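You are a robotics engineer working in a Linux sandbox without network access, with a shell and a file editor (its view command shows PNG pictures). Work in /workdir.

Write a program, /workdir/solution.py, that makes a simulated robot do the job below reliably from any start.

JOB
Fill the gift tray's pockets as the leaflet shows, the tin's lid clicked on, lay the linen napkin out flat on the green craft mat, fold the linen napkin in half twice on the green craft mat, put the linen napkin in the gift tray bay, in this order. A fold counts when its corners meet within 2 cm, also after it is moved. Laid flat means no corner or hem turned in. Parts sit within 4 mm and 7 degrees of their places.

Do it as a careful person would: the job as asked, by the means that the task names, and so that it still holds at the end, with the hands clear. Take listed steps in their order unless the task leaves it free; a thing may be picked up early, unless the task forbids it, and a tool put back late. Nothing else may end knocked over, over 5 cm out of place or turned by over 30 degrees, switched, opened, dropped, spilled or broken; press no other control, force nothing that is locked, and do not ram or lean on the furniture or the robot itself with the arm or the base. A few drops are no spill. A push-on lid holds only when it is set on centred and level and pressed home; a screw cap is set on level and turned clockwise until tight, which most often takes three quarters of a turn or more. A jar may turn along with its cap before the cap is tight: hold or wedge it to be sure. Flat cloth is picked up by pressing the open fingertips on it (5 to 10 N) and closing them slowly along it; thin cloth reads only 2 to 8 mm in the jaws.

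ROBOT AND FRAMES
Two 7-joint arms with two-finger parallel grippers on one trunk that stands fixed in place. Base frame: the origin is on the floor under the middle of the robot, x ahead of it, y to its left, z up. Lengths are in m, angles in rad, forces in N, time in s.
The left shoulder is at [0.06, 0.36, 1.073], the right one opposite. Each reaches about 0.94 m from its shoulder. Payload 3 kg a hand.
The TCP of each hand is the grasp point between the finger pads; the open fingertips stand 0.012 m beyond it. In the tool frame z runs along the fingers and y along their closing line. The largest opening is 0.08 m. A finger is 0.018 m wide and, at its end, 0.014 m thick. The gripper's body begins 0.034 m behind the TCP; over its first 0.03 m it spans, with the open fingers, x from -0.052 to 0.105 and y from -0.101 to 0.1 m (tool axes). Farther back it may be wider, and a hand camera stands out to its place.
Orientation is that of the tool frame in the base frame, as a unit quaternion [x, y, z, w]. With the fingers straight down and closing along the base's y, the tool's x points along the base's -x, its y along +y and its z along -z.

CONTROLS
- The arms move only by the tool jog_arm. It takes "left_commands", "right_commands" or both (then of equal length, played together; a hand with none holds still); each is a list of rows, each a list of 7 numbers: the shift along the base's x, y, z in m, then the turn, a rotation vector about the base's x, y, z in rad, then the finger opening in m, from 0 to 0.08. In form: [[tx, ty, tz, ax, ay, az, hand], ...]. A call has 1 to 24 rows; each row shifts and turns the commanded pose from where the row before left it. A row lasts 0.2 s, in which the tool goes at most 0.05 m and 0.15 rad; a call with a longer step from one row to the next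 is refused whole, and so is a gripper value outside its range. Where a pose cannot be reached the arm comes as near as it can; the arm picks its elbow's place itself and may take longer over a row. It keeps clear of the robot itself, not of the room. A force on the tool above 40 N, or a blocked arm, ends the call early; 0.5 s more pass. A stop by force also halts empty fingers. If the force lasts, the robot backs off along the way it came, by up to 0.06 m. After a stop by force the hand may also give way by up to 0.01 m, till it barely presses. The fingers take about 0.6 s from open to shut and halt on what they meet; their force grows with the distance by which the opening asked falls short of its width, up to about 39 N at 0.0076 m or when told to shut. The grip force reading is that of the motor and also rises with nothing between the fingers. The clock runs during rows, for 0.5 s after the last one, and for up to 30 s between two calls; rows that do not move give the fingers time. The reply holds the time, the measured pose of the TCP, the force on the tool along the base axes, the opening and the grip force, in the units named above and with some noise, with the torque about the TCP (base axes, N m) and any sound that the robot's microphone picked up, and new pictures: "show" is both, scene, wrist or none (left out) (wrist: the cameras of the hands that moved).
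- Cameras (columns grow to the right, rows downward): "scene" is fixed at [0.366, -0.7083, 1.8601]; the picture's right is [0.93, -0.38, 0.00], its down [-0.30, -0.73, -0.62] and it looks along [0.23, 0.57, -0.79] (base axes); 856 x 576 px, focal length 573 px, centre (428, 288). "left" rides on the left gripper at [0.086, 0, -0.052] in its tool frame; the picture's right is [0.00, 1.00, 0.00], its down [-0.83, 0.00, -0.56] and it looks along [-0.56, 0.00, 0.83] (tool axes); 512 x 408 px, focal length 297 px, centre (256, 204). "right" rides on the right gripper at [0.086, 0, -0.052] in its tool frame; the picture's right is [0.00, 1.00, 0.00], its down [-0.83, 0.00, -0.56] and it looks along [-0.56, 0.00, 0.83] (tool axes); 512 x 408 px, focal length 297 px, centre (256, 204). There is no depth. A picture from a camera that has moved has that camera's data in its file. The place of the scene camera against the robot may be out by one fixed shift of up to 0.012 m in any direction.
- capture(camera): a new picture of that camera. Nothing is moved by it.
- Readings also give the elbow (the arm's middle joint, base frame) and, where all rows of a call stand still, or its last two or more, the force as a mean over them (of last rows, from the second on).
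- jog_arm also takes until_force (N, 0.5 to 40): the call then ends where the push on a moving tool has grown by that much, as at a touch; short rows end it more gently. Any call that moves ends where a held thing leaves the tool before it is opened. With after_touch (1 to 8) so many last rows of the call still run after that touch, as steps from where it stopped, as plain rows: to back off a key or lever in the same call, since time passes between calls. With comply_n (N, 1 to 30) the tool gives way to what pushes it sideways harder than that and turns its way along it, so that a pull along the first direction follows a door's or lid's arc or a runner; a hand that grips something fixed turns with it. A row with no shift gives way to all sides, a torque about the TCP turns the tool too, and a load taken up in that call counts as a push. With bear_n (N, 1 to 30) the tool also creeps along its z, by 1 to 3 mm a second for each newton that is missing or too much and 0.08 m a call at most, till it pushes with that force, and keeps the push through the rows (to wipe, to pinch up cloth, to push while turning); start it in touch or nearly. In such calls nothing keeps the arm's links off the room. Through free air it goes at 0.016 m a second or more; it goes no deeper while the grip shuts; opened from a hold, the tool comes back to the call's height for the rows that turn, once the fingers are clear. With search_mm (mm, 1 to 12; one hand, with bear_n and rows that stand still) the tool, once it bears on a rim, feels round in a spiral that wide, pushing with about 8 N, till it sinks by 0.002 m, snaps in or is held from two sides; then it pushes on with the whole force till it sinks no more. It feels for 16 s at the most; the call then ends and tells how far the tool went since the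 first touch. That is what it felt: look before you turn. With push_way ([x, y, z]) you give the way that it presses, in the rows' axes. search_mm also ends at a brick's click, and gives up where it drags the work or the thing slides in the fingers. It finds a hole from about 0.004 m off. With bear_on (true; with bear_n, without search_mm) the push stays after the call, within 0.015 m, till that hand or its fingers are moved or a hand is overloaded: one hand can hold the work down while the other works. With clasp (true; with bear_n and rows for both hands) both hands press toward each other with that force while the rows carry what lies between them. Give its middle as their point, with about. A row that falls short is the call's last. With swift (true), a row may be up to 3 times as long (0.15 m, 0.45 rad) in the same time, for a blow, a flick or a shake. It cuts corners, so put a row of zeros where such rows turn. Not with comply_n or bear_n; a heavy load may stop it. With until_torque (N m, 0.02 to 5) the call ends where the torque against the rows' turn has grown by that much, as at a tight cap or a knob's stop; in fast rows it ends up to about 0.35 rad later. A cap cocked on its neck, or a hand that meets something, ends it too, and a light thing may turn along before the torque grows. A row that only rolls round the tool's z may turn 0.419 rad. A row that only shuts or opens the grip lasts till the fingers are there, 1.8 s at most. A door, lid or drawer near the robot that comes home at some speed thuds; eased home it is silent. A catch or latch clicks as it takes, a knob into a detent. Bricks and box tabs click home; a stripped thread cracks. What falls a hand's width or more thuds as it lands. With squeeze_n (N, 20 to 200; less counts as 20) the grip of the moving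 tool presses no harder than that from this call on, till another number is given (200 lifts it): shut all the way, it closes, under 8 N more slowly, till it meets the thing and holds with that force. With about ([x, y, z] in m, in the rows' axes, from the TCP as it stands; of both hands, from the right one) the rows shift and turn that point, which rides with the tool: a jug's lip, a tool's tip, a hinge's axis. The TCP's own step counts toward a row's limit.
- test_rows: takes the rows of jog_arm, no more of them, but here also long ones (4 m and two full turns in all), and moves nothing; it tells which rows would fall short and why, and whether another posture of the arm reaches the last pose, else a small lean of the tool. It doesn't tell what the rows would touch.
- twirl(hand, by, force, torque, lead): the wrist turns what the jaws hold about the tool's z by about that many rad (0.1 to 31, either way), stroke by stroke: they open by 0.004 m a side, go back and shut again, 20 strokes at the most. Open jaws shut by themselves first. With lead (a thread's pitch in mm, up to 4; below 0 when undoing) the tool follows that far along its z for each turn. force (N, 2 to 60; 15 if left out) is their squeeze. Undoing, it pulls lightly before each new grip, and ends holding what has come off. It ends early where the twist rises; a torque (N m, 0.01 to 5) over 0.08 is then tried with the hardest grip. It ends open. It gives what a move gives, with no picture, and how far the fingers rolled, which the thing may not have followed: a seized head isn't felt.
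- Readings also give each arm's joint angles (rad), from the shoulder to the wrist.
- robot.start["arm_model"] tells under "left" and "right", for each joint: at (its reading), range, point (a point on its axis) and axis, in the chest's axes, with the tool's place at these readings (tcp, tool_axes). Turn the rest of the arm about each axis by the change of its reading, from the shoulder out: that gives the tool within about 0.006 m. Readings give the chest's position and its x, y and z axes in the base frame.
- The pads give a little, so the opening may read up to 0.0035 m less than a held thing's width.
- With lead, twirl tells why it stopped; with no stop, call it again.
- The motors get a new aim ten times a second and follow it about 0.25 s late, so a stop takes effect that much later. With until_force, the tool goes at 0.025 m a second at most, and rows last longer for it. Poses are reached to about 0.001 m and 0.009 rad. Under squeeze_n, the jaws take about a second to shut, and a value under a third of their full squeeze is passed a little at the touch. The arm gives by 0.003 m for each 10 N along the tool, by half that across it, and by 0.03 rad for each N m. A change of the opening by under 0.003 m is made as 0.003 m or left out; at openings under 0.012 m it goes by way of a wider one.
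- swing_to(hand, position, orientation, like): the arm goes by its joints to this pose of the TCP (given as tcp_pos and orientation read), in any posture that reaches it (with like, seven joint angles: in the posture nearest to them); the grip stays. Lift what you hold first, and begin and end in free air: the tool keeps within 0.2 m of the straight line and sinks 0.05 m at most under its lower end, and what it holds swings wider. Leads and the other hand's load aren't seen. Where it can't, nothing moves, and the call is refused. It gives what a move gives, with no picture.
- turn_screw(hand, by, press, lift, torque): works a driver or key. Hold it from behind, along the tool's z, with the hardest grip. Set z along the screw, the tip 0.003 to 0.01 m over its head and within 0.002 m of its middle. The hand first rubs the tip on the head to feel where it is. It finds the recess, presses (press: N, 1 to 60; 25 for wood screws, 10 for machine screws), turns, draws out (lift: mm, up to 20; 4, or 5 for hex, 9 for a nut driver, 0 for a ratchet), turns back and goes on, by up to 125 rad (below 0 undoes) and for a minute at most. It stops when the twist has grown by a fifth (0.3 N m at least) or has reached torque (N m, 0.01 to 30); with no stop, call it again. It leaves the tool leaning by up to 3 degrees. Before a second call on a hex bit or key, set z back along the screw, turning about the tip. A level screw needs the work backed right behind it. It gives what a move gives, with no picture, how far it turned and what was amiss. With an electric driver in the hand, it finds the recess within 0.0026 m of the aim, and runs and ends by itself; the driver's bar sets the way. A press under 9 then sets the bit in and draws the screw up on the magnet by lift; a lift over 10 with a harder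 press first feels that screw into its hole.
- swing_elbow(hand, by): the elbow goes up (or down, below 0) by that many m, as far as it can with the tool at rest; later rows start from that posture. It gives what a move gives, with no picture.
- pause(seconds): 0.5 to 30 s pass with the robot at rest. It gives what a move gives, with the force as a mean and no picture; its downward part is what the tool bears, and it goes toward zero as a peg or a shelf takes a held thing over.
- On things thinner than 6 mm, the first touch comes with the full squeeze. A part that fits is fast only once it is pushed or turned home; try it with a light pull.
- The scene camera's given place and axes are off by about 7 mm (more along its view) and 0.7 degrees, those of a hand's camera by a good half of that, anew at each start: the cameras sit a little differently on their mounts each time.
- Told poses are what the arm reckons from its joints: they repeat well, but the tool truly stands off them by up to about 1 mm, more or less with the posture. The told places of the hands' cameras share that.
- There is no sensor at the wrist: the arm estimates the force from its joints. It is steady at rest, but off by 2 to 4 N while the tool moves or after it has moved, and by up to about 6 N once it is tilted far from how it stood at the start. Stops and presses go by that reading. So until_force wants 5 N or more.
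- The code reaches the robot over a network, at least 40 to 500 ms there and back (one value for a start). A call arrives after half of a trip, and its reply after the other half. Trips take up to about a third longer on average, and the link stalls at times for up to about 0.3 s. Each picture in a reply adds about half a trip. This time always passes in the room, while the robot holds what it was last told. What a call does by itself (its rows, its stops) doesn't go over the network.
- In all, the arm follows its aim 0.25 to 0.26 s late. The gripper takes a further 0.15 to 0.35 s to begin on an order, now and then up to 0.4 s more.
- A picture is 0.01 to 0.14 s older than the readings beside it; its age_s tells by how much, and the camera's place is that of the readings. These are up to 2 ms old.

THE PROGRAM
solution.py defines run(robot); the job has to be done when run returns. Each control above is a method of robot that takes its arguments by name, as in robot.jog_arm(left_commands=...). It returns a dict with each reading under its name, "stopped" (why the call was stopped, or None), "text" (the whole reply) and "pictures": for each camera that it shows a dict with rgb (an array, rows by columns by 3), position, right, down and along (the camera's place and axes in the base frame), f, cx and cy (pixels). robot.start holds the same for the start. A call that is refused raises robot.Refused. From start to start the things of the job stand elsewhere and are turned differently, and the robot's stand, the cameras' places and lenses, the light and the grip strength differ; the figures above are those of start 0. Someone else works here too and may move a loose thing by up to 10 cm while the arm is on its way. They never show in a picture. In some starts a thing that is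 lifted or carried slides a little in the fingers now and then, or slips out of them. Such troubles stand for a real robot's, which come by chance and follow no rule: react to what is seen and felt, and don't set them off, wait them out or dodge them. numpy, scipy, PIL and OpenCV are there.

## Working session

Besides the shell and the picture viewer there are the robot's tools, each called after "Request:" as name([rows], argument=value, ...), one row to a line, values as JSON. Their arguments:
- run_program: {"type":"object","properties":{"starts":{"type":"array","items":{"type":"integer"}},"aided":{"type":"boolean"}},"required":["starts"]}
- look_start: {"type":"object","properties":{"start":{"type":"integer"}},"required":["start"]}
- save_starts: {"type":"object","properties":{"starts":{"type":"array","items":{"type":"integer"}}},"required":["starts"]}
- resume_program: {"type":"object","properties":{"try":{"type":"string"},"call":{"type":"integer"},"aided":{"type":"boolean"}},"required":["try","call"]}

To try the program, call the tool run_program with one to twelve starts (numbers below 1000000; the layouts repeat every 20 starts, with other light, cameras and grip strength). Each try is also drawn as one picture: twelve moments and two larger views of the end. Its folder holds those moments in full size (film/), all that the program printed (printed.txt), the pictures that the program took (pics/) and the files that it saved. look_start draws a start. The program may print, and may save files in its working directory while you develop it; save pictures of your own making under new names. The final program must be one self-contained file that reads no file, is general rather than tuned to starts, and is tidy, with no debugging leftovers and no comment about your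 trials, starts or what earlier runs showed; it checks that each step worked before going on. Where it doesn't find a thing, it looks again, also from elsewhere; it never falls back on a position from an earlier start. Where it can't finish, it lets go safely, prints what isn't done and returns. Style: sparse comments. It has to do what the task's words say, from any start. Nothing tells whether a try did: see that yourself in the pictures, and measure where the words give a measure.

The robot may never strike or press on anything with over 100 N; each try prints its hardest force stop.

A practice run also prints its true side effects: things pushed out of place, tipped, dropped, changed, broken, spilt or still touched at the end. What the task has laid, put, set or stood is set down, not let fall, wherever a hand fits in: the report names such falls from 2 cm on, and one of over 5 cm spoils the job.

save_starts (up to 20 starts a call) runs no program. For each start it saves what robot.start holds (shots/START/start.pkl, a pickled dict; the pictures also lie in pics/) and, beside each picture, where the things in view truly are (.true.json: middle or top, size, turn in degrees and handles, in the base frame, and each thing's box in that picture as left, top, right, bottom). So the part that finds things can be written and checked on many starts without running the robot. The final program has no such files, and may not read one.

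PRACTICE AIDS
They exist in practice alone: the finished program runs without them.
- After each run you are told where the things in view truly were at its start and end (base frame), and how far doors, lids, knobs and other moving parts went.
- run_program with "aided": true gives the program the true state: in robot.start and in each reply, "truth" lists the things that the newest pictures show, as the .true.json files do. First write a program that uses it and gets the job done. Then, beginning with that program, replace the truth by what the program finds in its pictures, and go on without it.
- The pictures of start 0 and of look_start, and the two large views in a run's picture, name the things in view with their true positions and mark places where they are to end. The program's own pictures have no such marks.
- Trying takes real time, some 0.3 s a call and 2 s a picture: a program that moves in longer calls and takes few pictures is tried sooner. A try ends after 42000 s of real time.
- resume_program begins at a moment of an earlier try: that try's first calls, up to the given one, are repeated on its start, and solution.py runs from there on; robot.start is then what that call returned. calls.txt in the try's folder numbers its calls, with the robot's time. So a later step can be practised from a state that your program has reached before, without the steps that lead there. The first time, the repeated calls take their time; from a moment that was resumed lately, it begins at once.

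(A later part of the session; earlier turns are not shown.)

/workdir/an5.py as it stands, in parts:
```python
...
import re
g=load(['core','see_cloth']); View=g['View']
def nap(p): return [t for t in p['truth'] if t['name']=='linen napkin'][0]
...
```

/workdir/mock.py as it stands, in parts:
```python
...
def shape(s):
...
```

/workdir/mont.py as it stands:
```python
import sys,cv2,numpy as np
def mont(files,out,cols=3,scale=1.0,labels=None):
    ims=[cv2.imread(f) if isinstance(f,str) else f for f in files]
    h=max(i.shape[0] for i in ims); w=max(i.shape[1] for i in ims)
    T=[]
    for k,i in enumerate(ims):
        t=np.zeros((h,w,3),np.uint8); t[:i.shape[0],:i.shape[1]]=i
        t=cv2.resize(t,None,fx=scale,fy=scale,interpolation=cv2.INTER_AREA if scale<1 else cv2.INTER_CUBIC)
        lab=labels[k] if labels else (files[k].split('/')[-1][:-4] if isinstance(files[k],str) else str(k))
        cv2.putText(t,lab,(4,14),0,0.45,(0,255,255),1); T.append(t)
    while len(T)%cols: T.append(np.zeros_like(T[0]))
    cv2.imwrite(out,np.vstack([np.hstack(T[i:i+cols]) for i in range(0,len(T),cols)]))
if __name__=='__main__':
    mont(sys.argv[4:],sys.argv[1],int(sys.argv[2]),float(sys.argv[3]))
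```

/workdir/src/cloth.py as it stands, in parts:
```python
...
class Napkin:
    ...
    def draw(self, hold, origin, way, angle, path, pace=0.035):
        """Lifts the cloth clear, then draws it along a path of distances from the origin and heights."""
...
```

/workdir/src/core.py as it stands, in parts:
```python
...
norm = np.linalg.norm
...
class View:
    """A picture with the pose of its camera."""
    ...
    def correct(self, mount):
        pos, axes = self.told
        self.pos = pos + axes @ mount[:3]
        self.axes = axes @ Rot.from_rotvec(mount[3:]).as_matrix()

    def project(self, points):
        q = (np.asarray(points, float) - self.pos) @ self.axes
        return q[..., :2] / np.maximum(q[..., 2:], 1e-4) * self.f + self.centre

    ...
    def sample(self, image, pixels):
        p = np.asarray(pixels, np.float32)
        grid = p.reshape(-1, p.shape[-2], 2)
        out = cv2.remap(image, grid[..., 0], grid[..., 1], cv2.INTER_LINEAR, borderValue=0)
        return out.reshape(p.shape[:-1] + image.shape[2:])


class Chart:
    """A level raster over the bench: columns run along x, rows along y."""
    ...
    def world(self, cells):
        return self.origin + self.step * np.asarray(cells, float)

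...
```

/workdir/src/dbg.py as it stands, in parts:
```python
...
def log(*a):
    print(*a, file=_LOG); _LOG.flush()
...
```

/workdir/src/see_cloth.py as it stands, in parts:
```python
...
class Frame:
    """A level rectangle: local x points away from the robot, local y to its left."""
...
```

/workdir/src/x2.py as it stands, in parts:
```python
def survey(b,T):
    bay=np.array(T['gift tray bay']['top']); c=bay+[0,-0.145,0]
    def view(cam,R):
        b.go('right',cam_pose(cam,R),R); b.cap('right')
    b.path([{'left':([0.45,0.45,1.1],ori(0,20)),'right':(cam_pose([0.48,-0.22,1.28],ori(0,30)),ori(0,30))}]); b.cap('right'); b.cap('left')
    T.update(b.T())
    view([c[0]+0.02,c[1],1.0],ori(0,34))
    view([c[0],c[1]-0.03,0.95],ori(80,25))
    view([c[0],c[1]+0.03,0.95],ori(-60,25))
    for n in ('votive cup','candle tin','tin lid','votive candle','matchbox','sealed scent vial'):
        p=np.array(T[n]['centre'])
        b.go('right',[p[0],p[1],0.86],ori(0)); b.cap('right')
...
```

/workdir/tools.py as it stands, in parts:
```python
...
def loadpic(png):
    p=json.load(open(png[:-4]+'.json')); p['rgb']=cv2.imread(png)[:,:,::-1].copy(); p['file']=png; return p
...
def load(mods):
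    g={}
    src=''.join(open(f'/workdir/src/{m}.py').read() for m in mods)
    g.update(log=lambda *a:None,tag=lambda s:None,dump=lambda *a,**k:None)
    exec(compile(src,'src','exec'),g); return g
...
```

View /workdir/v/a.png

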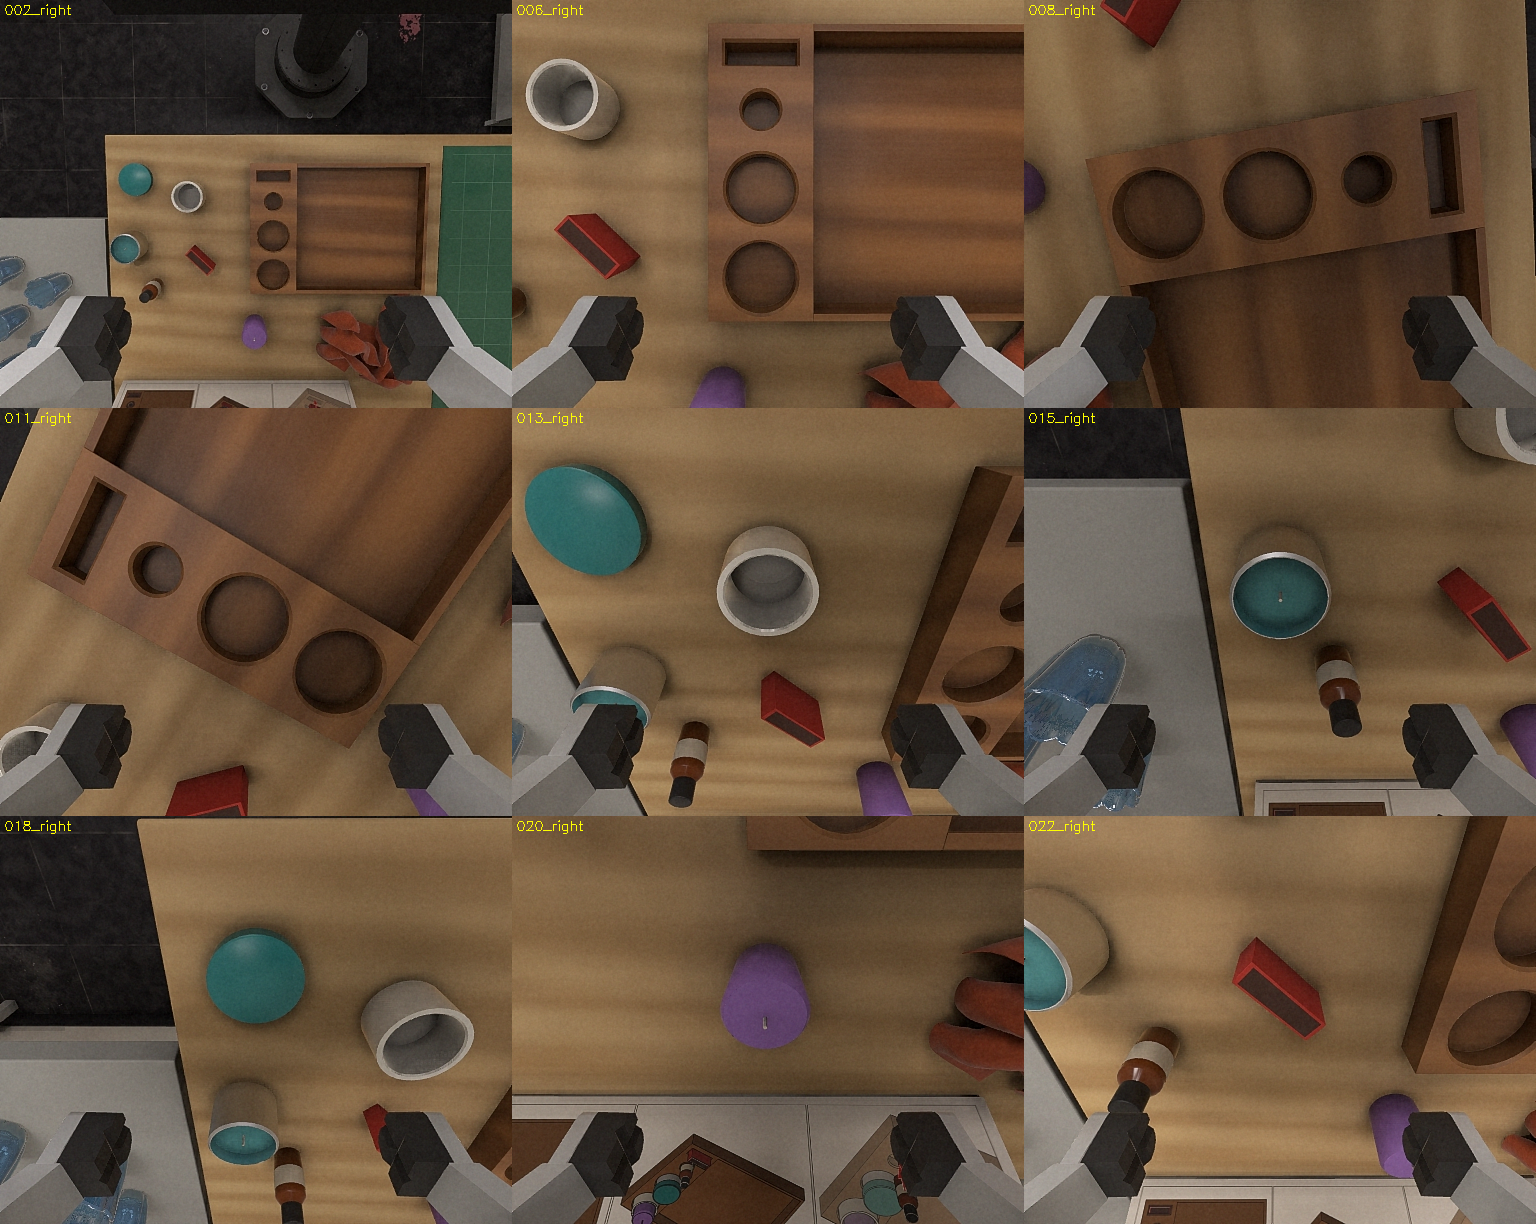

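```bash
cd /workdir; cat > t_geo.py <<'E'
from tools import *
g=load(['core','see_cloth']); View=g['View']; Chart=g['Chart']
v=View(loadpic('runs/004_start0/pics/006_right.png'))
ch=Chart((0.565,-0.17),np.array([0.13,0.075]),0.0002)
im=ch.draw(v,cv2.imread('runs/004_start0/pics/006_right.png'),0.768); im=cv2.convertScaleAbs(im,alpha=1.8)
for i in range(0,im.shape[1],50): cv2.line(im,(i,0),(i,8),(0,255,255)); cv2.putText(im,str(i//5-130),(i,20),0,0.35,(0,255,255))
for i in range(0,im.shape[0],50): cv2.line(im,(0,i),(8,i),(0,255,255)); cv2.putText(im,str(i//5-75-90),(10,i+4),0,0.35,(0,255,255))
cv2.imwrite('v/a.png',im); print(v.pos)
E
python3 t_geo.py; cat runs/004_start0/printed.txt | head -40
```

```text
[ 0.5842 -0.1876  1.001 ]
layout 0
t3.9 w9 l [0.45, 0.4505, 1.0993] F[-0.1, 0.0, -2.0] g0.08 0.0N r [0.5289, -0.2214, 1.1923] F[0.5, -0.1, 1.4] g0.08 0.0N 
   nap [[0.731, -0.112, 0.745], [0.84, -0.056, 0.741], [0.839, -0.035, 0.75], [0.679, 0.05, 0.756]] open 0.22 top 0.808 {}
   nap [[0.731, -0.112, 0.745], [0.84, -0.056, 0.741], [0.839, -0.035, 0.75], [0.679, 0.05, 0.756]] open 0.22 top 0.808 {}
t6.9 w20 r [0.627, -0.1872, 0.9099] F[0.1, -0.6, 1.1] g0.08 0.0N 
   nap [[0.731, -0.112, 0.745], [0.84, -0.056, 0.741], [0.839, -0.035, 0.75], [0.679, 0.05, 0.756]] open 0.22 top 0.808 {}
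t10.6 w29 r [0.5745, -0.1626, 0.8655] F[-0.8, 0.7, 2.7] g0.08 0.1N 
   nap [[0.731, -0.112, 0.745], [0.84, -0.056, 0.741], [0.839, -0.035, 0.75], [0.679, 0.05, 0.756]] open 0.22 top 0.808 {}
t15.7 w41 r [0.5918, -0.2042, 0.8677] F[0.3, -1.3, -0.1] g0.08 0.2N 
   nap [[0.731, -0.112, 0.745], [0.84, -0.056, 0.741], [0.839, -0.035, 0.75], [0.679, 0.05, 0.756]] open 0.22 top 0.808 {}
t18.4 w48 r [0.5082, -0.3386, 0.8594] F[-1.1, -0.4, 0.7] g0.08 0.0N 
   nap [[0.731, -0.112, 0.745], [0.84, -0.056, 0.741], [0.839, -0.035, 0.75], [0.679, 0.05, 0.756]] open 0.22 top 0.808 {}
t19.9 w52 r [0.5956, -0.4441, 0.8605] F[0.4, 0.4, -1.1] g0.08 0.1N 
   nap [[0.731, -0.112, 0.745], [0.84, -0.056, 0.741], [0.839, -0.035, 0.75], [0.679, 0.05, 0.756]] open 0.22 top 0.808 {}
t21.4 w57 r [0.4789, -0.4337, 0.8592] F[-0.8, 1.1, 0.1] g0.08 0.1N 
   nap [[0.731, -0.112, 0.745], [0.84, -0.056, 0.741], [0.839, -0.035, 0.75], [0.679, 0.05, 0.756]] open 0.22 top 0.808 {}
t23.9 w66 r [0.7459, -0.224, 0.8598] F[-1.7, -1.4, 1.9] g0.08 0.1N 
   nap [[0.731, -0.112, 0.745], [0.84, -0.056, 0.741], [0.839, -0.035, 0.75], [0.679, 0.05, 0.756]] open 0.22 top 0.808 {}
t25.7 w71 r [0.6199, -0.3201, 0.8599] F[-0.8, -0.1, 1.0] g0.08 0.0N 
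   nap [[0.731, -0.112, 0.745], [0.84, -0.056, 0.741], [0.839, -0.035, 0.75], [0.679, 0.05, 0.756]] open 0.22 top 0.808 {}
t27.0 w76 r [0.6722, -0.4037, 0.8602] F[-0.3, 0.4, 1.7] g0.08 0.0N 
   nap [[0.731, -0.112, 0.745], [0.84, -0.056, 0.741], [0.839, -0.035, 0.75], [0.679, 0.05, 0.756]] open 0.22 top 0.808 {}
```

View /workdir/v/a.png

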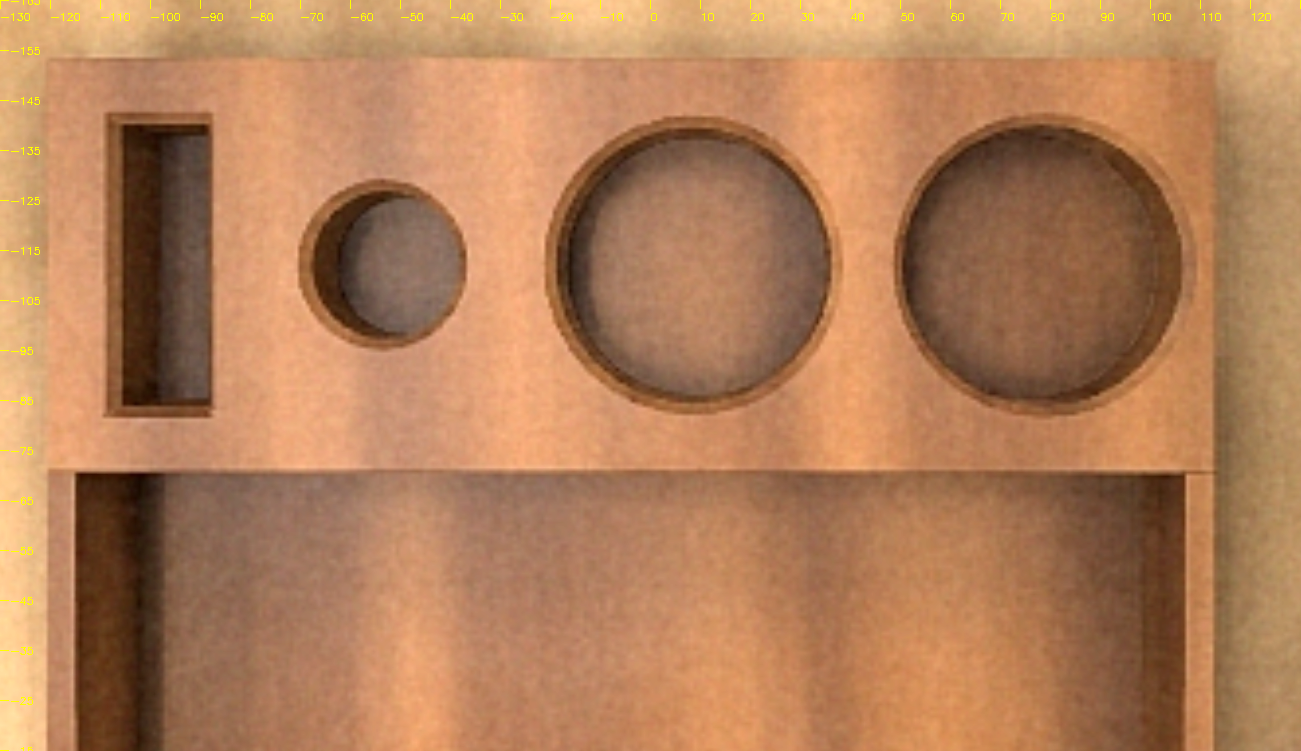

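```bash
cd /workdir; cat > t_geo.py <<'E'
from tools import *
from scipy.optimize import least_squares
g=load(['core','see_cloth']); View=g['View']; Frame=g['Frame']; norm=np.linalg.norm
names='top bx by rowy xs sx sy xv rv xt rt xc rc'.split()
G0=np.array([0.768,0.110,0.110,-0.151,-0.0945,0.0107,0.0305,-0.0498,0.017,0.0124,0.0297,0.0828,0.0302])
def rect(c,h,n):
    t=np.linspace(-0.85,0.85,n)[:,None]; P=[];N=[]
    for d in np.array([[1,0],[0,1],[-1,0],[0,-1.]]):
        a=np.array([-d[1],d[0]]); P.append(c+(d+t*a)*h); N.append(np.tile(d,(n,1)))
    return np.vstack(P),np.vstack(N)
def circ(c,r,n):
    a=np.arange(n)*2*np.pi/n; d=np.c_[np.cos(a),np.sin(a)]; return c+r*d,d
def model(G,p):
    top,bx,by,rowy,xs,sx,sy,xv,rv,xt,rt,xc,rc=G
    L=[rect(np.zeros(2),np.array([bx,by]),20),rect(np.array([xs,rowy]),np.array([sx,sy]),8),circ(np.array([xv,rowy]),rv,24),circ(np.array([xt,rowy]),rt,36),circ(np.array([xc,rowy]),rc,36)]
    P=np.vstack([l[0] for l in L]);N=np.vstack([l[1] for l in L]); F=Frame(p[:2],p[2],(0,0))
    return np.c_[F.world(P),np.full(len(P),top)],np.c_[N@F.axes,np.zeros(len(P))]
def edges(v,P,N,span,outer):
    px=v.project(P); T=np.c_[-N[:,1],N[:,0],N[:,2]]; t=v.project(P+1e-3*T)-px; t/=norm(t,axis=1)[:,None]; n=np.c_[t[:,1],-t[:,0]]
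    n*=np.sign(np.sum(n*(v.project(P+1e-3*N)-px),1))[:,None]
    o=np.arange(-span,span+.01,0.25)
    prof=sum(v.sample(v.L,px[:,None]+o[None,:,None]*n[:,None]+k*t[:,None]) for k in(-1.5,0,1.5))/3
    s=np.gradient(cv2.GaussianBlur(prof,(9,1),1.2),axis=1)
    if outer:
        pk=(s>=np.roll(s,1,1))&(s>=np.roll(s,-1,1))&(s>0.35*s.max(1,keepdims=True)); pk[:,[0,-1]]=False
        i=len(o)-1-np.argmax(pk[:,::-1],1)
    else: i=np.argmax(s,1)
    ok=(s[np.arange(len(i)),i]>0.008)&(v.sample(v.free,px[None])[0]>0.99)&(i>0)&(i<len(o)-1)
    return ok,n,px+o[i][:,None]*n
D=[]
for k in(0,3,8,13,15):
    fs=sorted(f for f in glob.glob(f'runs/004_start{k}/pics/*_right.png') if '000_' not in f)[:4]; V=[]
    for f in fs:
        v=View(loadpic(f)); v.opening=0.08; v.L=np.log(v.rgb.astype(np.float32).mean(2)+6); v.free=np.float32(~g['grown'](g['hidden'](v),6)); v.file=f; V.append(v)
    T={t['name']:t for t in json.load(open(f'shots/{k}/pics/000_right.true.json'))['things']}
    D.append((V,np.r_[T['gift tray bay']['top'][:2],0.]))
x=np.r_[G0,np.concatenate([np.r_[d[1],np.zeros(6)] for d in D])]
for it,span in enumerate((10,10,7,5,4,3,3,3)):
    E=[]
    for j,(V,_) in enumerate(D):
        p=x[13+9*j:22+9*j]; P,N=model(x[:13],p)
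        for v in V: v.correct(p[3:]); E.append((j,v,*edges(v,P,N,span,it>2)))
    def res(x):
        R=[(x[:13]-G0)/(0.0002 if it<2 else 0.02)]
        for j,v,ok,n,q in E:
            p=x[13+9*j:22+9*j]; v.correct(p[3:]); R.append(np.sum((v.project(model(x[:13],p)[0])-q)*n,1)[ok]/0.5)
        for j in range(5): R.append(x[16+9*j:22+9*j]/np.repeat([0.003,0.005],3))
        return np.concatenate(R)
    r=least_squares(res,x,loss='cauchy' if it>1 else 'soft_l1',x_scale=0.001,max_nfev=12); x=r.x; print(span,np.median(np.abs(r.fun))*0.5,len(r.fun))
print(dict(zip(names,x[:13].round(4))))
for j,(V,t) in enumerate(D): p=x[13+9*j:22+9*j]; print((p[:2]-t[:2])*1000,np.degrees(p[2]),p[3:6]*1000,np.degrees(p[6:]))
ims=[]
for j,v,ok,n,q in E[:4]:
    p=x[13:22]; v.correct(p[3:]); im=cv2.resize(cv2.convertScaleAbs(v.rgb[:,:,::-1],alpha=1.4),None,fx=1.5,fy=1.5,interpolation=cv2.INTER_CUBIC)
    for a in v.project(model(x[:13],p)[0]): cv2.circle(im,tuple(np.int32((a+.5)*1.5)),1,(0,255,0),-1)
    ims.append(im)
mont(ims,'v/a.png',2)
E
time python3 t_geo.py
```

```text
10 0.7476991867884246 3253
10 0.2970641502802981 3334
7 0.2532491790081064 3333
5 0.3492759687181021 3333
4 0.2657084544362721 3331
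3 0.2565821569189959 3331
3 0.2560223570789294 3331
3 0.25231010234215234 3332
{'top': np.float64(0.7676), 'bx': np.float64(0.1069), 'by': np.float64(0.1087), 'rowy': np.float64(-0.1486), 'xs': np.float64(-0.0896), 'sx': np.float64(0.0087), 'sy': np.float64(0.0294), 'xv': np.float64(-0.0481), 'rv': np.float64(0.0163), 'xt': np.float64(0.0106), 'rt': np.float64(0.0277), 'xc': np.float64(0.0784), 'rc': np.float64(0.0277)}
[0.2605 0.2311] -0.08094791166137799 [0.4824 2.5052 8.3939] [-0.1074 -0.038   0.1253]
[-0.6381 -0.8738] 0.2563573203192336 [-2.1452  0.9327 -1.2058] [-0.2748 -0.2956  0.0054]
[-1.3514 -0.1394] 0.36609641414361244 [-2.0996  3.2756  4.6366] [ 0.0119 -0.2562 -0.1136]
[ 0.4839 -0.1691] -0.02192016544671017 [-2.4031 -2.5257  2.3552] [ 0.202  -0.0101  0.2159]
[ 1.1853 -0.459 ] -0.38050526942104823 [ 1.4311  0.2482 -4.5357] [-0.2953 -0.1865  0.2012]
real	0m18.099s
user	0m21.650s
sys	0m0.137s
```

View /workdir/v/a.png

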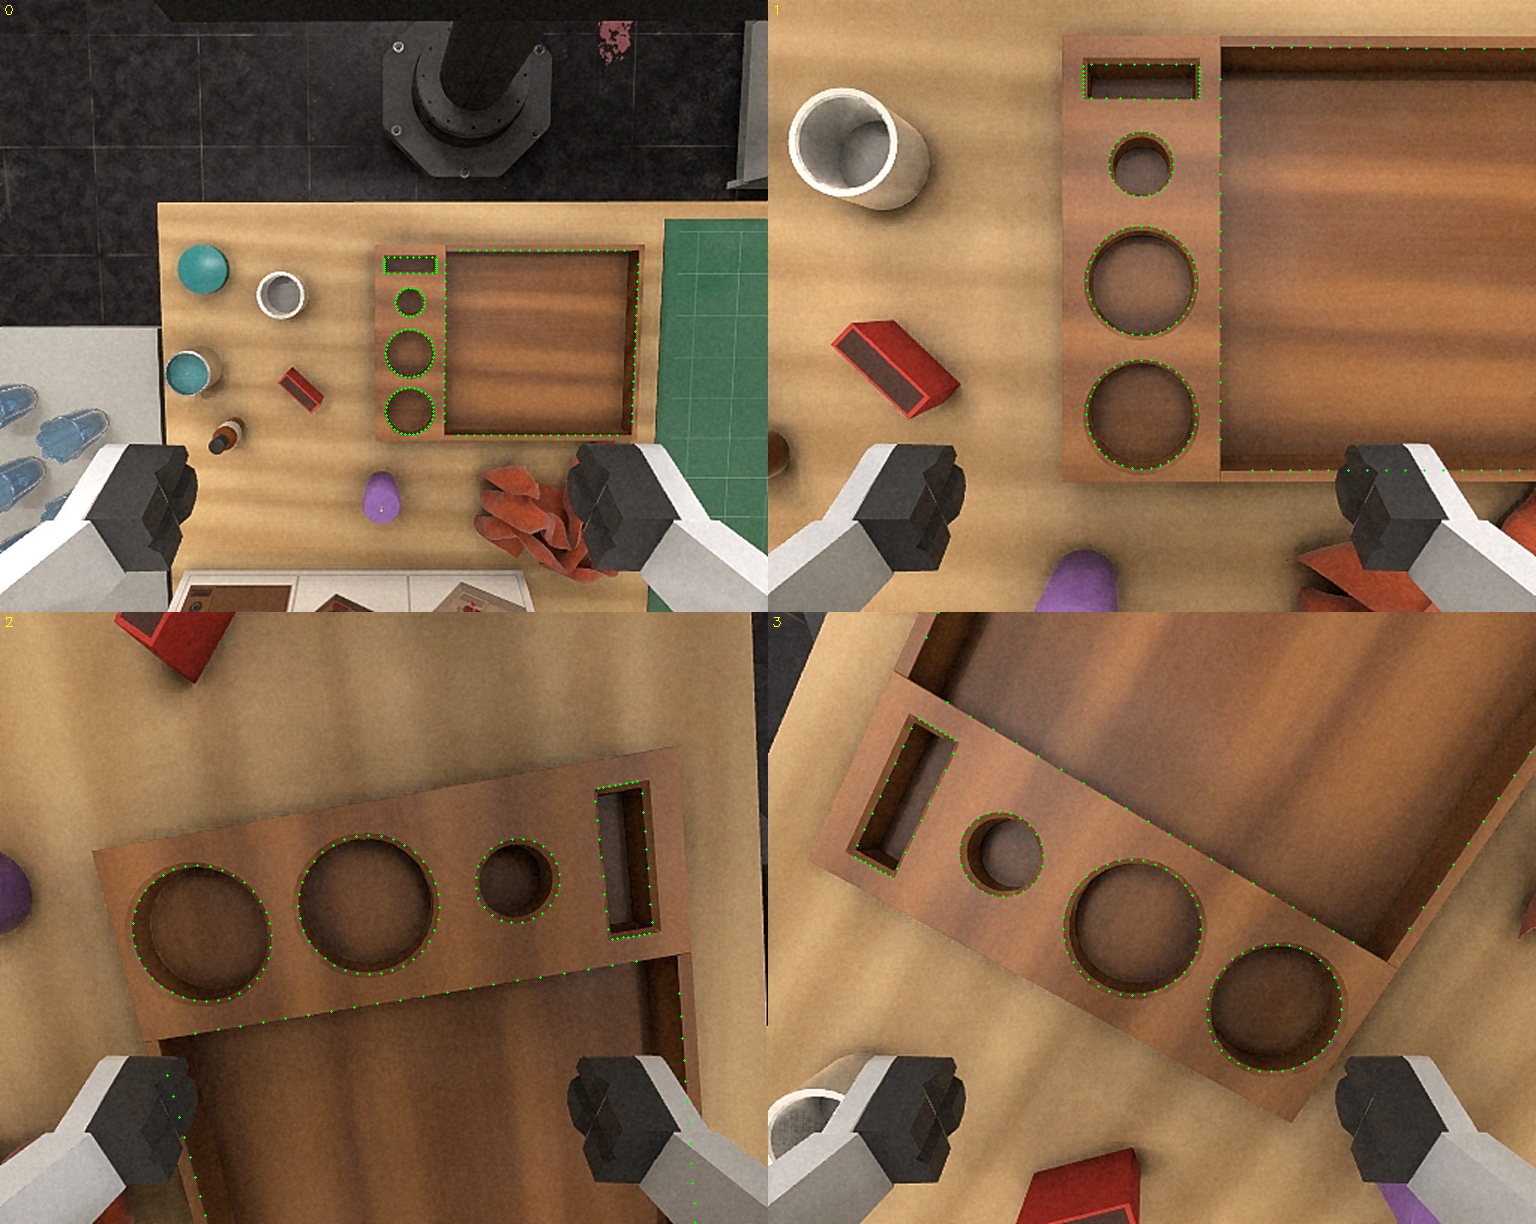

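```bash
cd /workdir; for k in 0 3 8 13 15; do cat runs/004_start$k/pics/006_right.json | tr -d '\n' | cut -c1-600; echo; done
```

```text
{"position": [0.5842, -0.1876, 1.001], "right": [-0.001, 1.0, 0.0048], "down": [1.0, 0.001, 0.0054], "along": [0.0054, 0.0048, -1.0], "f": 296.8, "cx": 256.0, "cy": 204.0, "age_s": 0.037}




{"position": [0.5863, -0.2371, 1.0001], "right": [0.001, 1.0, -0.0047], "down": [1.0, -0.001, -0.0001], "along": [-0.0001, -0.0047, -1.0], "f": 296.8, "cx": 256.0, "cy": 204.0, "age_s": 0.04}
cat: runs/004_start3/pics/006_right.json: No such file or directory
cat: runs/004_start8/pics/006_right.json: No such file or directory
cat: runs/004_start13/pics/006_right.json: No such file or directory
```

```bash
cd /workdir; python3 - <<'E'
s=open('t_geo.py').read()
a=s.index('def edges'); b=s.index('D=[]')
s=s[:a]+'''CH=np.array([float(sys.argv[1]),float(sys.argv[2])])
def edges(v,P,N,span,outer):
    px=v.project(P); T=np.c_[-N[:,1],N[:,0],N[:,2]]; t=v.project(P+1e-3*T)-px; t/=norm(t,axis=1)[:,None]; n=np.c_[t[:,1],-t[:,0]]
    n*=np.sign(np.sum(n*(v.project(P+1e-3*N)-px),1))[:,None]
    o=np.arange(-span,span+.01,0.2)
    tw=np.minimum(np.sum((v.project(P-N*CH[0]-[0,0,CH[1]])-px)*n,1),0); tw[:80]=0
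    def slope(d):
        at=lambda e: sum(v.sample(v.L,px[:,None]+(o[None,:]+d[:,None]+e)[...,None]*n[:,None]+k*t[:,None]) for k in(-1.5,0,1.5))/3
        return np.sqrt(np.maximum(at(0.6)-at(-0.6),0))
    s=slope(0*tw)+slope(tw); i=np.argmax(s,1)
    ok=(s[np.arange(len(i)),i]>0.3)&(v.sample(v.free,px[None])[0]>0.99)&(i>0)&(i<len(o)-1)
    v.score=s[np.arange(len(i)),len(o)//2][80:][ok[80:]].mean()
    return ok,n,px+o[i][:,None]*n
'''+s[b:]
s=s.replace("G0=np.array([0.768,0.110,0.110,-0.151,-0.0945,0.0107,0.0305,-0.0498,0.017,0.0124,0.0297,0.0828,0.0302])","G0=np.array([0.768,0.107,0.1085,-0.1486,-0.091,0.0105,0.0297,-0.048,0.0165,0.012,0.029,0.080,0.0295])")
s=s.replace("print(dict(zip(names,x[:13].round(4))))","print(*[f'{a}={b:.4f}' for a,b in zip(names,x[:13])],np.mean([e[1].score for e in E]))")
s=s.replace("print(span,np.median(np.abs(r.fun))*0.5,len(r.fun))","it==7 and print(span,np.median(np.abs(r.fun))*0.5,len(r.fun))")
open('t_geo.py','w').write(s)
E
(python3 t_geo.py 0.002 0.002 > v/1.txt; python3 t_geo.py 0.002 0.004 > v/3.txt) & (python3 t_geo.py 0.002 0.003 > v/2.txt;  python3 t_geo.py 0.0025 0.0025 > v/4.txt); wait; cat v/[1-4].txt
```

```text
3 0.196968262521108 3318
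top=0.7674 bx=0.1064 by=0.1086 rowy=-0.1484 xs=-0.0905 sx=0.0104 sy=0.0292 xv=-0.0476 rv=0.0163 xt=0.0120 rt=0.0286 xc=0.0797 rc=0.0291 1.0216038
[0.7068 0.0546] -0.26066261563313353 [0.3054 2.3639 9.5225] [-0.1423  0.0099  0.3004]
[-0.0782 -1.0766] 0.046707360267036487 [-2.3629  0.8578 -0.1725] [-0.2919 -0.2494  0.1906]
[-1.5605 -0.3962] 0.44234192015379903 [-2.083   3.0744  5.7756] [-0.0269 -0.2597 -0.2111]
[ 0.7824 -0.4281] -0.1273394749236326 [-2.3819 -2.343   3.4926] [ 0.2422 -0.0139  0.2825]
[ 1.3997 -0.7607] -0.44129548290606135 [ 1.3269 -0.0648 -3.5156] [-0.3777 -0.1705  0.2154]
3 0.19596790798485067 3325
top=0.7680 bx=0.1063 by=0.1086 rowy=-0.1483 xs=-0.0906 sx=0.0104 sy=0.0292 xv=-0.0477 rv=0.0163 xt=0.0120 rt=0.0287 xc=0.0798 rc=0.0292 1.0174716
[ 0.7821 -0.0298] -0.3013915157468916 [0.2852 2.4854 9.1911] [-0.1131  0.016   0.3419]
[ 0.0391 -1.1627] -4.766976572352782e-06 [-2.348   0.9851 -0.5911] [-0.2638 -0.2544  0.2377]
[-1.5424 -0.4896] 0.4315205197036701 [-2.1258  3.1449  5.3848] [-0.0148 -0.2511 -0.2042]
[ 0.8124 -0.514 ] -0.129108985885037 [-2.2595 -2.3322  3.056 ] [ 0.2342 -0.0432  0.2808]
[ 1.5086 -0.8383] -0.48804491309794396 [ 1.3376 -0.0022 -3.953 ] [-0.3684 -0.1688  0.2641]
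3 0.19791387270749217 3324
top=0.7687 bx=0.1061 by=0.1085 rowy=-0.1482 xs=-0.0907 sx=0.0105 sy=0.0292 xv=-0.0477 rv=0.0164 xt=0.0120 rt=0.0287 xc=0.0799 rc=0.0292 0.989332
[ 1.4908 -0.0948] -0.5958484948528715 [0.1082 2.6361 9.2374] [-0.0731  0.0669  0.6265]
[ 0.1032 -1.279 ] -0.029744079892948458 [-2.3202  1.069  -0.8054] [-0.2427 -0.2596  0.276 ]
[-1.3999 -0.6003] 0.3755282189942068 [-2.1398  3.1803  5.1544] [-0.0095 -0.2465 -0.1449]
[ 1.0527 -0.6037] -0.21456008332906457 [-2.0744 -2.2198  2.8331] [ 0.2567 -0.0832  0.3625]
[ 1.4702 -0.9823] -0.4738825122850555 [ 1.324   0.0301 -4.1632] [-0.3654 -0.1668  0.2444]
3 0.19471674222171947 3318
top=0.7678 bx=0.1063 by=0.1086 rowy=-0.1483 xs=-0.0906 sx=0.0107 sy=0.0295 xv=-0.0478 rv=0.0165 xt=0.0120 rt=0.0290 xc=0.0798 rc=0.0295 0.9596936
[ 0.5933 -0.0087] -0.2134661550274481 [0.3679 2.4387 9.3602] [-0.1191 -0.0008  0.259 ]
[-0.0129 -1.1082] 0.025418097146679 [-2.2877  0.9036 -0.4314] [-0.2776 -0.2637  0.2284]
[-1.6673 -0.4322] 0.4834316177875747 [-2.0813  3.1251  5.5443] [-0.0123 -0.256  -0.2436]
[ 0.8866 -0.4464] -0.16581828248026934 [-2.2064 -2.3451  3.2496] [ 0.2411 -0.0561  0.3129]
[ 1.1396 -0.8231] -0.34430813071122796 [ 1.4052  0.0098 -3.792 ] [-0.3557 -0.1841  0.1289]
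```

```bash
cd /workdir; cat > t_col2.py <<'E'
from tools import *
g=load(['core','see_cloth']); View=g['View']
S={}
def add(n,v,P):
    px=v.project(P); ok=v.sample(np.float32(~g['hidden'](v)),px[None])[0]>0.99
    if ok.mean()<0.9: return None
    c=np.log(np.median(v.sample(v.rgb.astype(np.float32),px[None])[0][ok],0)+4); return np.array([c[0]-c[1],c[1]-c[2],c.mean()])
ring=lambda c,r,z:np.array([[c[0]+r*np.cos(a),c[1]+r*np.sin(a),z] for a in np.arange(0,6.28,0.2)])
files=[(k,f'shots/{k}/pics/000_right.png') for k in range(20)]+[(k,sorted(glob.glob(f'runs/004_start{k}/pics/*_right.png'))[1]) for k in(0,3,8,13,15)]
for k,f in files:
    v=View(loadpic(f)); v.opening=0.08
    T={}
    for c in('scene','left','right'):
        for t in json.load(open(f'shots/{k}/pics/000_{c}.true.json'))['things']: T[t['name']]=t
    bay=np.array(T['gift tray bay']['top']); grid=np.array([[bay[0]+x,bay[1]+y,0.74] for x in np.arange(-0.12,0.22,0.02) for y in np.arange(-0.42,-0.21,0.02)])
    px=v.project(grid); ok=v.sample(np.float32(~g['hidden'](v)),px[None])[0]>0.99
    if ok.sum()<30: continue
    ref=add('t',v,grid[ok]); S.setdefault('table',[]).append(ref)
    for n,r,z in(('votive cup',0.0245,0.774),('candle tin',0.012,0.776),('tin lid',0.015,0.752),('votive candle',0.012,0.79),('sealed scent vial',0.003,0.8),('matchbox',0.002,0.765)):
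        if n in T:
            c=add(n,v,ring(T[n]['centre'],r,z))
            if c is not None: S.setdefault(n,[]).append(c-ref)
    c=add('',v,ring(bay,0.05,0.745))
    if c is not None: S.setdefault('bay',[]).append(c-ref)
for n,a in S.items(): a=np.array(a); print(n,len(a),np.percentile(a,[0,20,50,80,100],axis=0).T.round(2).tolist())
mont([f for k,f in files[:20]],'v/a.png',5,0.6,[str(k) for k in range(20)])
E
python3 t_col2.py
```

```text
table 25 [[0.14, 0.18, 0.2, 0.22, 0.27], [0.24, 0.27, 0.31, 0.34, 0.42], [4.51, 4.65, 4.74, 4.86, 4.99]]
candle tin 19 [[-0.74, -0.73, -0.7, -0.67, -0.63], [-0.35, -0.33, -0.32, -0.31, -0.3], [-0.26, -0.22, -0.2, -0.13, -0.08]]
votive cup 21 [[-0.18, -0.12, -0.11, -0.07, -0.02], [-0.27, -0.22, -0.18, -0.11, -0.01], [-0.24, 0.01, 0.12, 0.24, 0.49]]
votive candle 21 [[0.09, 0.11, 0.12, 0.13, 0.14], [-0.82, -0.79, -0.77, -0.75, -0.73], [-0.22, -0.12, 0.04, 0.1, 0.18]]
sealed scent vial 15 [[-0.18, -0.15, -0.13, -0.11, -0.02], [-0.32, -0.28, -0.27, -0.25, 0.0], [-1.12, -0.97, -0.91, -0.83, -0.4]]
matchbox 13 [[0.12, 0.13, 0.23, 0.51, 0.98], [-0.22, -0.19, -0.18, -0.15, -0.09], [-1.09, -0.79, -0.73, -0.67, -0.47]]
bay 13 [[0.15, 0.16, 0.16, 0.18, 0.19], [0.03, 0.05, 0.06, 0.09, 0.1], [-0.54, -0.44, -0.41, -0.34, -0.28]]
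tin lid 12 [[-0.98, -0.96, -0.94, -0.9, -0.83], [-0.32, -0.31, -0.3, -0.29, -0.29], [-0.33, -0.32, -0.27, -0.23, -0.2]]
```

View /workdir/v/a.png

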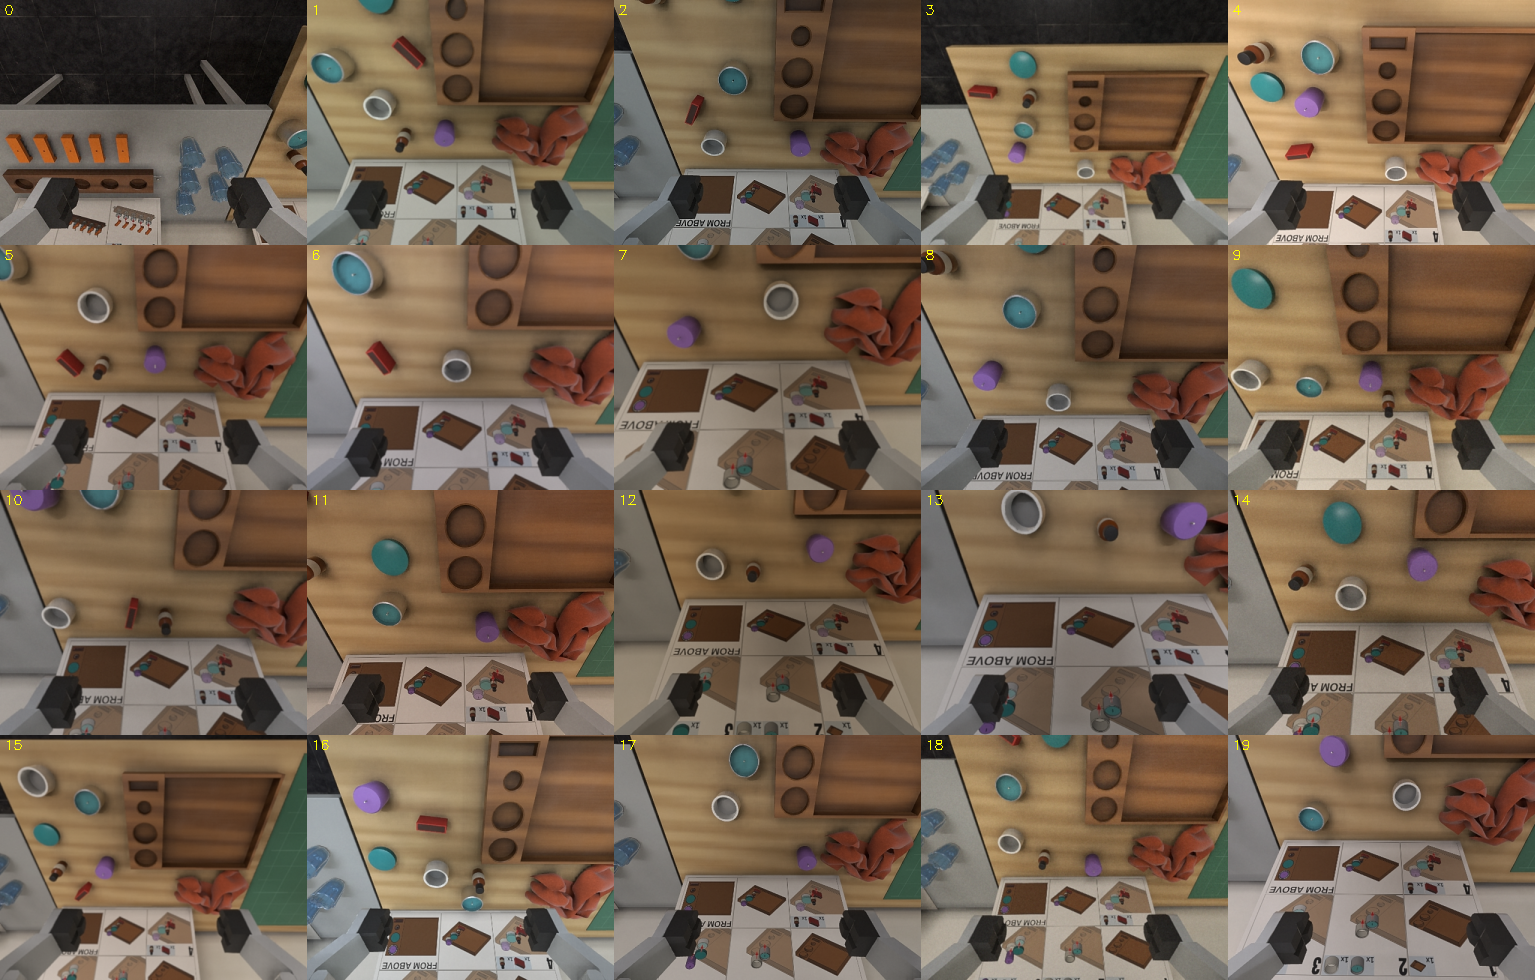

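```bash
cd /workdir; cat > t_p.py <<'E'
from tools import *
g=load(['core','see_cloth']); View=g['View']
ims=[]
for k in (0,8):
    T={}
    for c in('scene','left','right'):
        for t in json.load(open(f'shots/{k}/pics/000_{c}.true.json'))['things']: T[t['name']]=t
    fs=sorted(glob.glob(f'runs/004_start{k}/pics/*_right.png'))[-6:]
    for f,n in zip(fs,('votive cup','candle tin','tin lid','votive candle','matchbox','sealed scent vial')):
        v=View(loadpic(f)); u=np.int32(v.project(T[n]['centre']))
        ims.append(cv2.convertScaleAbs(cv2.getRectSubPix(cv2.imread(f),(130,150),(float(u[0]),float(u[1]))),alpha=1.4))
mont(ims,'v/a.png',6,2)
E
python3 t_p.py
```

```text
(no output)
```

View /workdir/v/a.png

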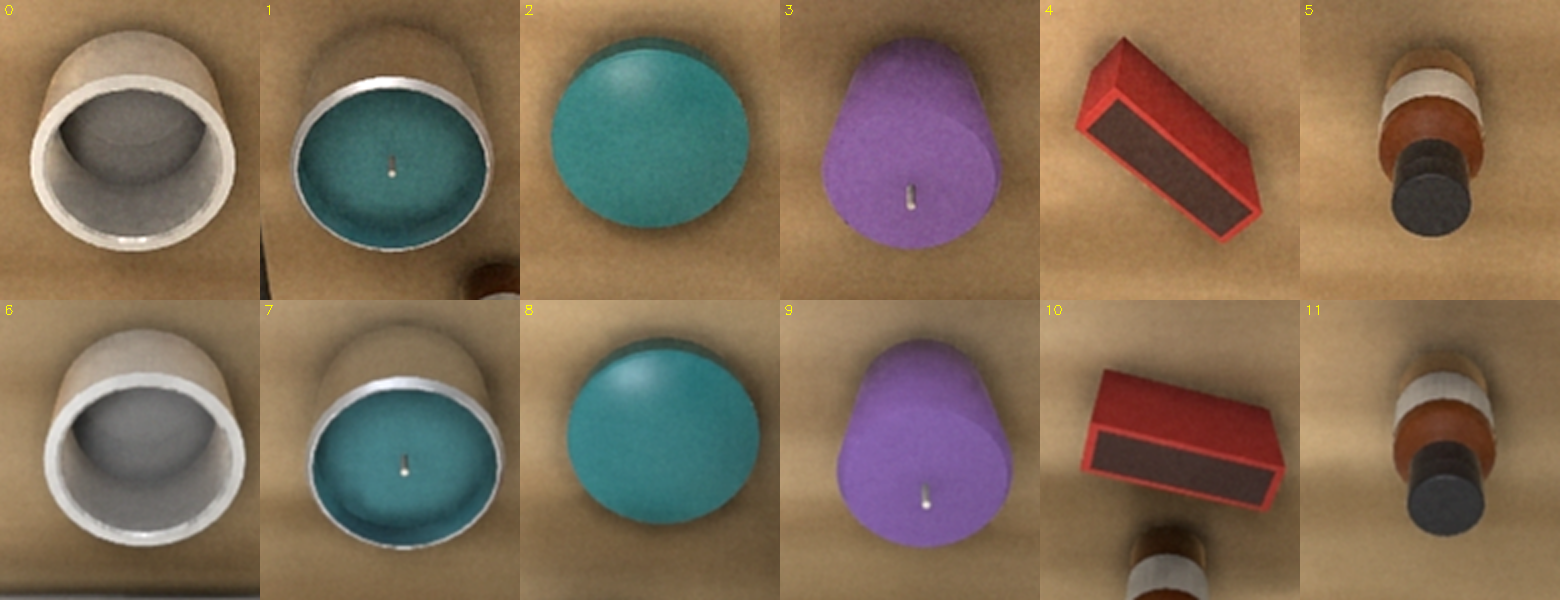

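```bash
cd /workdir; cat > t_p.py <<'E'
from tools import *
N=('votive cup','candle tin','tin lid','votive candle','matchbox','sealed scent vial')
for k in range(20):
    T={}
    for c in('scene','left','right'):
        for t in json.load(open(f'shots/{k}/pics/000_{c}.true.json'))['things']: T[t['name']]=t
    S=np.array([.06,-.36]); bay=np.array(T['gift tray bay']['top'][:2])
    P=np.array([T[n]['centre'][:2] if n in T else [9,9] for n in N]); D=np.linalg.norm(P[:,None]-P,axis=2)+np.eye(6)*9
    print(k,np.linalg.norm(P-S,axis=1).round(2),'slot',np.linalg.norm(bay+[-.09,-.148]-S).round(3),'mind',D.min().round(3), 'rel',(P-bay).min(0).round(2),(P-bay)[P[:,0]<2].max(0).round(2))
s=pickle.load(open('shots/0/start.pkl','rb')); print(s['arm_model']['right'])
E
python3 t_p.py; grep -h "^t" runs/004_start13/printed.txt | cut -c50-150 | tail -7
```

```text
0 [0.45 0.54 0.43 0.7  0.56 0.61] slot 0.448 mind 0.085 rel [-0.09 -0.4 ] [ 0.18 -0.18]
1 [0.48 0.42 0.29 0.54 0.37 0.56] slot 0.274 mind 0.09 rel [-0.07 -0.37] [ 0.2  -0.18]
2 [0.55 0.38 0.24 0.54 0.47 0.29] slot 0.274 mind 0.093 rel [-0.12 -0.37] [ 0.18 -0.13]
3 [0.77 0.56 0.42 0.63 0.44 0.48] slot 0.523 mind 0.069 rel [-0.13 -0.39] [ 0.2  -0.14]
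4 [0.67 0.39 0.47 0.47 0.62 0.4 ] slot 0.371 mind 0.071 rel [-0.08 -0.38] [ 0.21 -0.12]
5 [0.43 0.36 0.27 0.55 0.54 0.55] slot 0.314 mind 0.067 rel [-0.08 -0.39] [ 0.19 -0.16]
6 [0.55 0.4  0.28 0.29 0.53 0.35] slot 0.29 mind 0.096 rel [-0.09 -0.43] [ 0.19 -0.21]
7 [0.55 0.44 0.29 0.57 0.23 0.31] slot 0.314 mind 0.079 rel [-0.13 -0.36] [ 0.21 -0.15]
8 [0.72 0.52 0.42 0.66 0.41 0.47] slot 0.432 mind 0.058 rel [-0.1  -0.38] [ 0.21 -0.22]
9 [0.58 0.59 0.42 0.58 0.29 0.66] slot 0.337 mind 0.079 rel [-0.11 -0.38] [ 0.23 -0.11]
10 [0.61 0.42 0.35 0.41 0.63 0.66] slot 0.414 mind 0.068 rel [-0.1  -0.41] [ 0.22 -0.2 ]
11 [0.39 0.6  0.52 0.68 0.42 0.53] slot 0.402 mind 0.082 rel [-0.06 -0.4 ] [ 0.19 -0.11]
12 [0.56 0.41 0.28 0.55 0.34 0.57] slot 0.314 mind 0.082 rel [-0.07 -0.39] [ 0.21 -0.14]
13 [0.52 0.42 0.37 0.63 0.29 0.59] slot 0.415 mind 0.103 rel [-0.08 -0.36] [ 0.17 -0.11]
14 [0.62 0.29 0.5  0.57 0.42 0.58] slot 0.357 mind 0.086 rel [-0.12 -0.37] [ 0.21 -0.18]
15 [0.42 0.44 0.54 0.61 0.71 0.63] slot 0.432 mind 0.093 rel [-0.1  -0.39] [ 0.2  -0.25]
16 [0.6  0.69 0.58 0.43 0.48 0.62] slot 0.402 mind 0.068 rel [-0.03 -0.4 ] [ 0.22 -0.19]
17 [0.55 0.47 0.39 0.7  0.4  0.36] slot 0.402 mind 0.065 rel [-0.1 -0.4] [ 0.21 -0.11]
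18 [0.62 0.49 0.4  0.7  0.39 0.66] slot 0.402 mind 0.09 rel [-0.06 -0.37] [ 0.23 -0.17]
19 [0.54 0.59 0.3  0.46 0.28 0.37] slot 0.274 mind 0.087 rel [-0.1  -0.38] [ 0.22 -0.14]
{'at': [-0.73129, 0.05236, -0.04712, 2.17608, 0.00314, 0.91298, -0.78069], 'range': [[-2.86234, 2.86234], [-1.72788, 1.72788], [-2.86234, 2.86234], [0.10472, 3.03687], [-2.86234, 2.86234], [-0.57596, 3.12414], [-3.64774, 2.07694]], 'point': [[0.06, -0.36, 0.0], [0.06, -0.36, 0.0], [0.0723, -0.3711, 0.3156], [0.131, -0.4289, 0.3112], [0.383, -0.678, 0.1418], [0.383, -0.678, 0.1418], [0.4456, -0.7399, 0.0348]], 'axis': [[0.0, 0.0, 1.0], [0.6678, 0.7444, 0.0], [0.039, -0.035, 0.9986], [0.702, 0.7121, -0.0025], [0.5625, -0.5567, -0.6113], [0.7034, 0.7108, 0.0], [0.0002, -0.0001, -1.0]], 'slides': [False, False, False, False, False, False, False], 'tcp': [0.4456, -0.7399, -0.0652], 'tool_axes': [[-1.0, -0.0005, -0.0002], [-0.0005, 1.0, -0.0001], [0.0002, -0.0001, -1.0]]}
1, -0.9] g0.08 0.0N 
4, 0.0] g0.08 0.0N 
0, -0.7] g0.08 0.1N 
3, 0.3] g0.08 0.0N 
9, 0.0] g0.08 0.1N 
, 0.3] g0.08 0.1N 
, -0.1] g0.08 0.0N 
```

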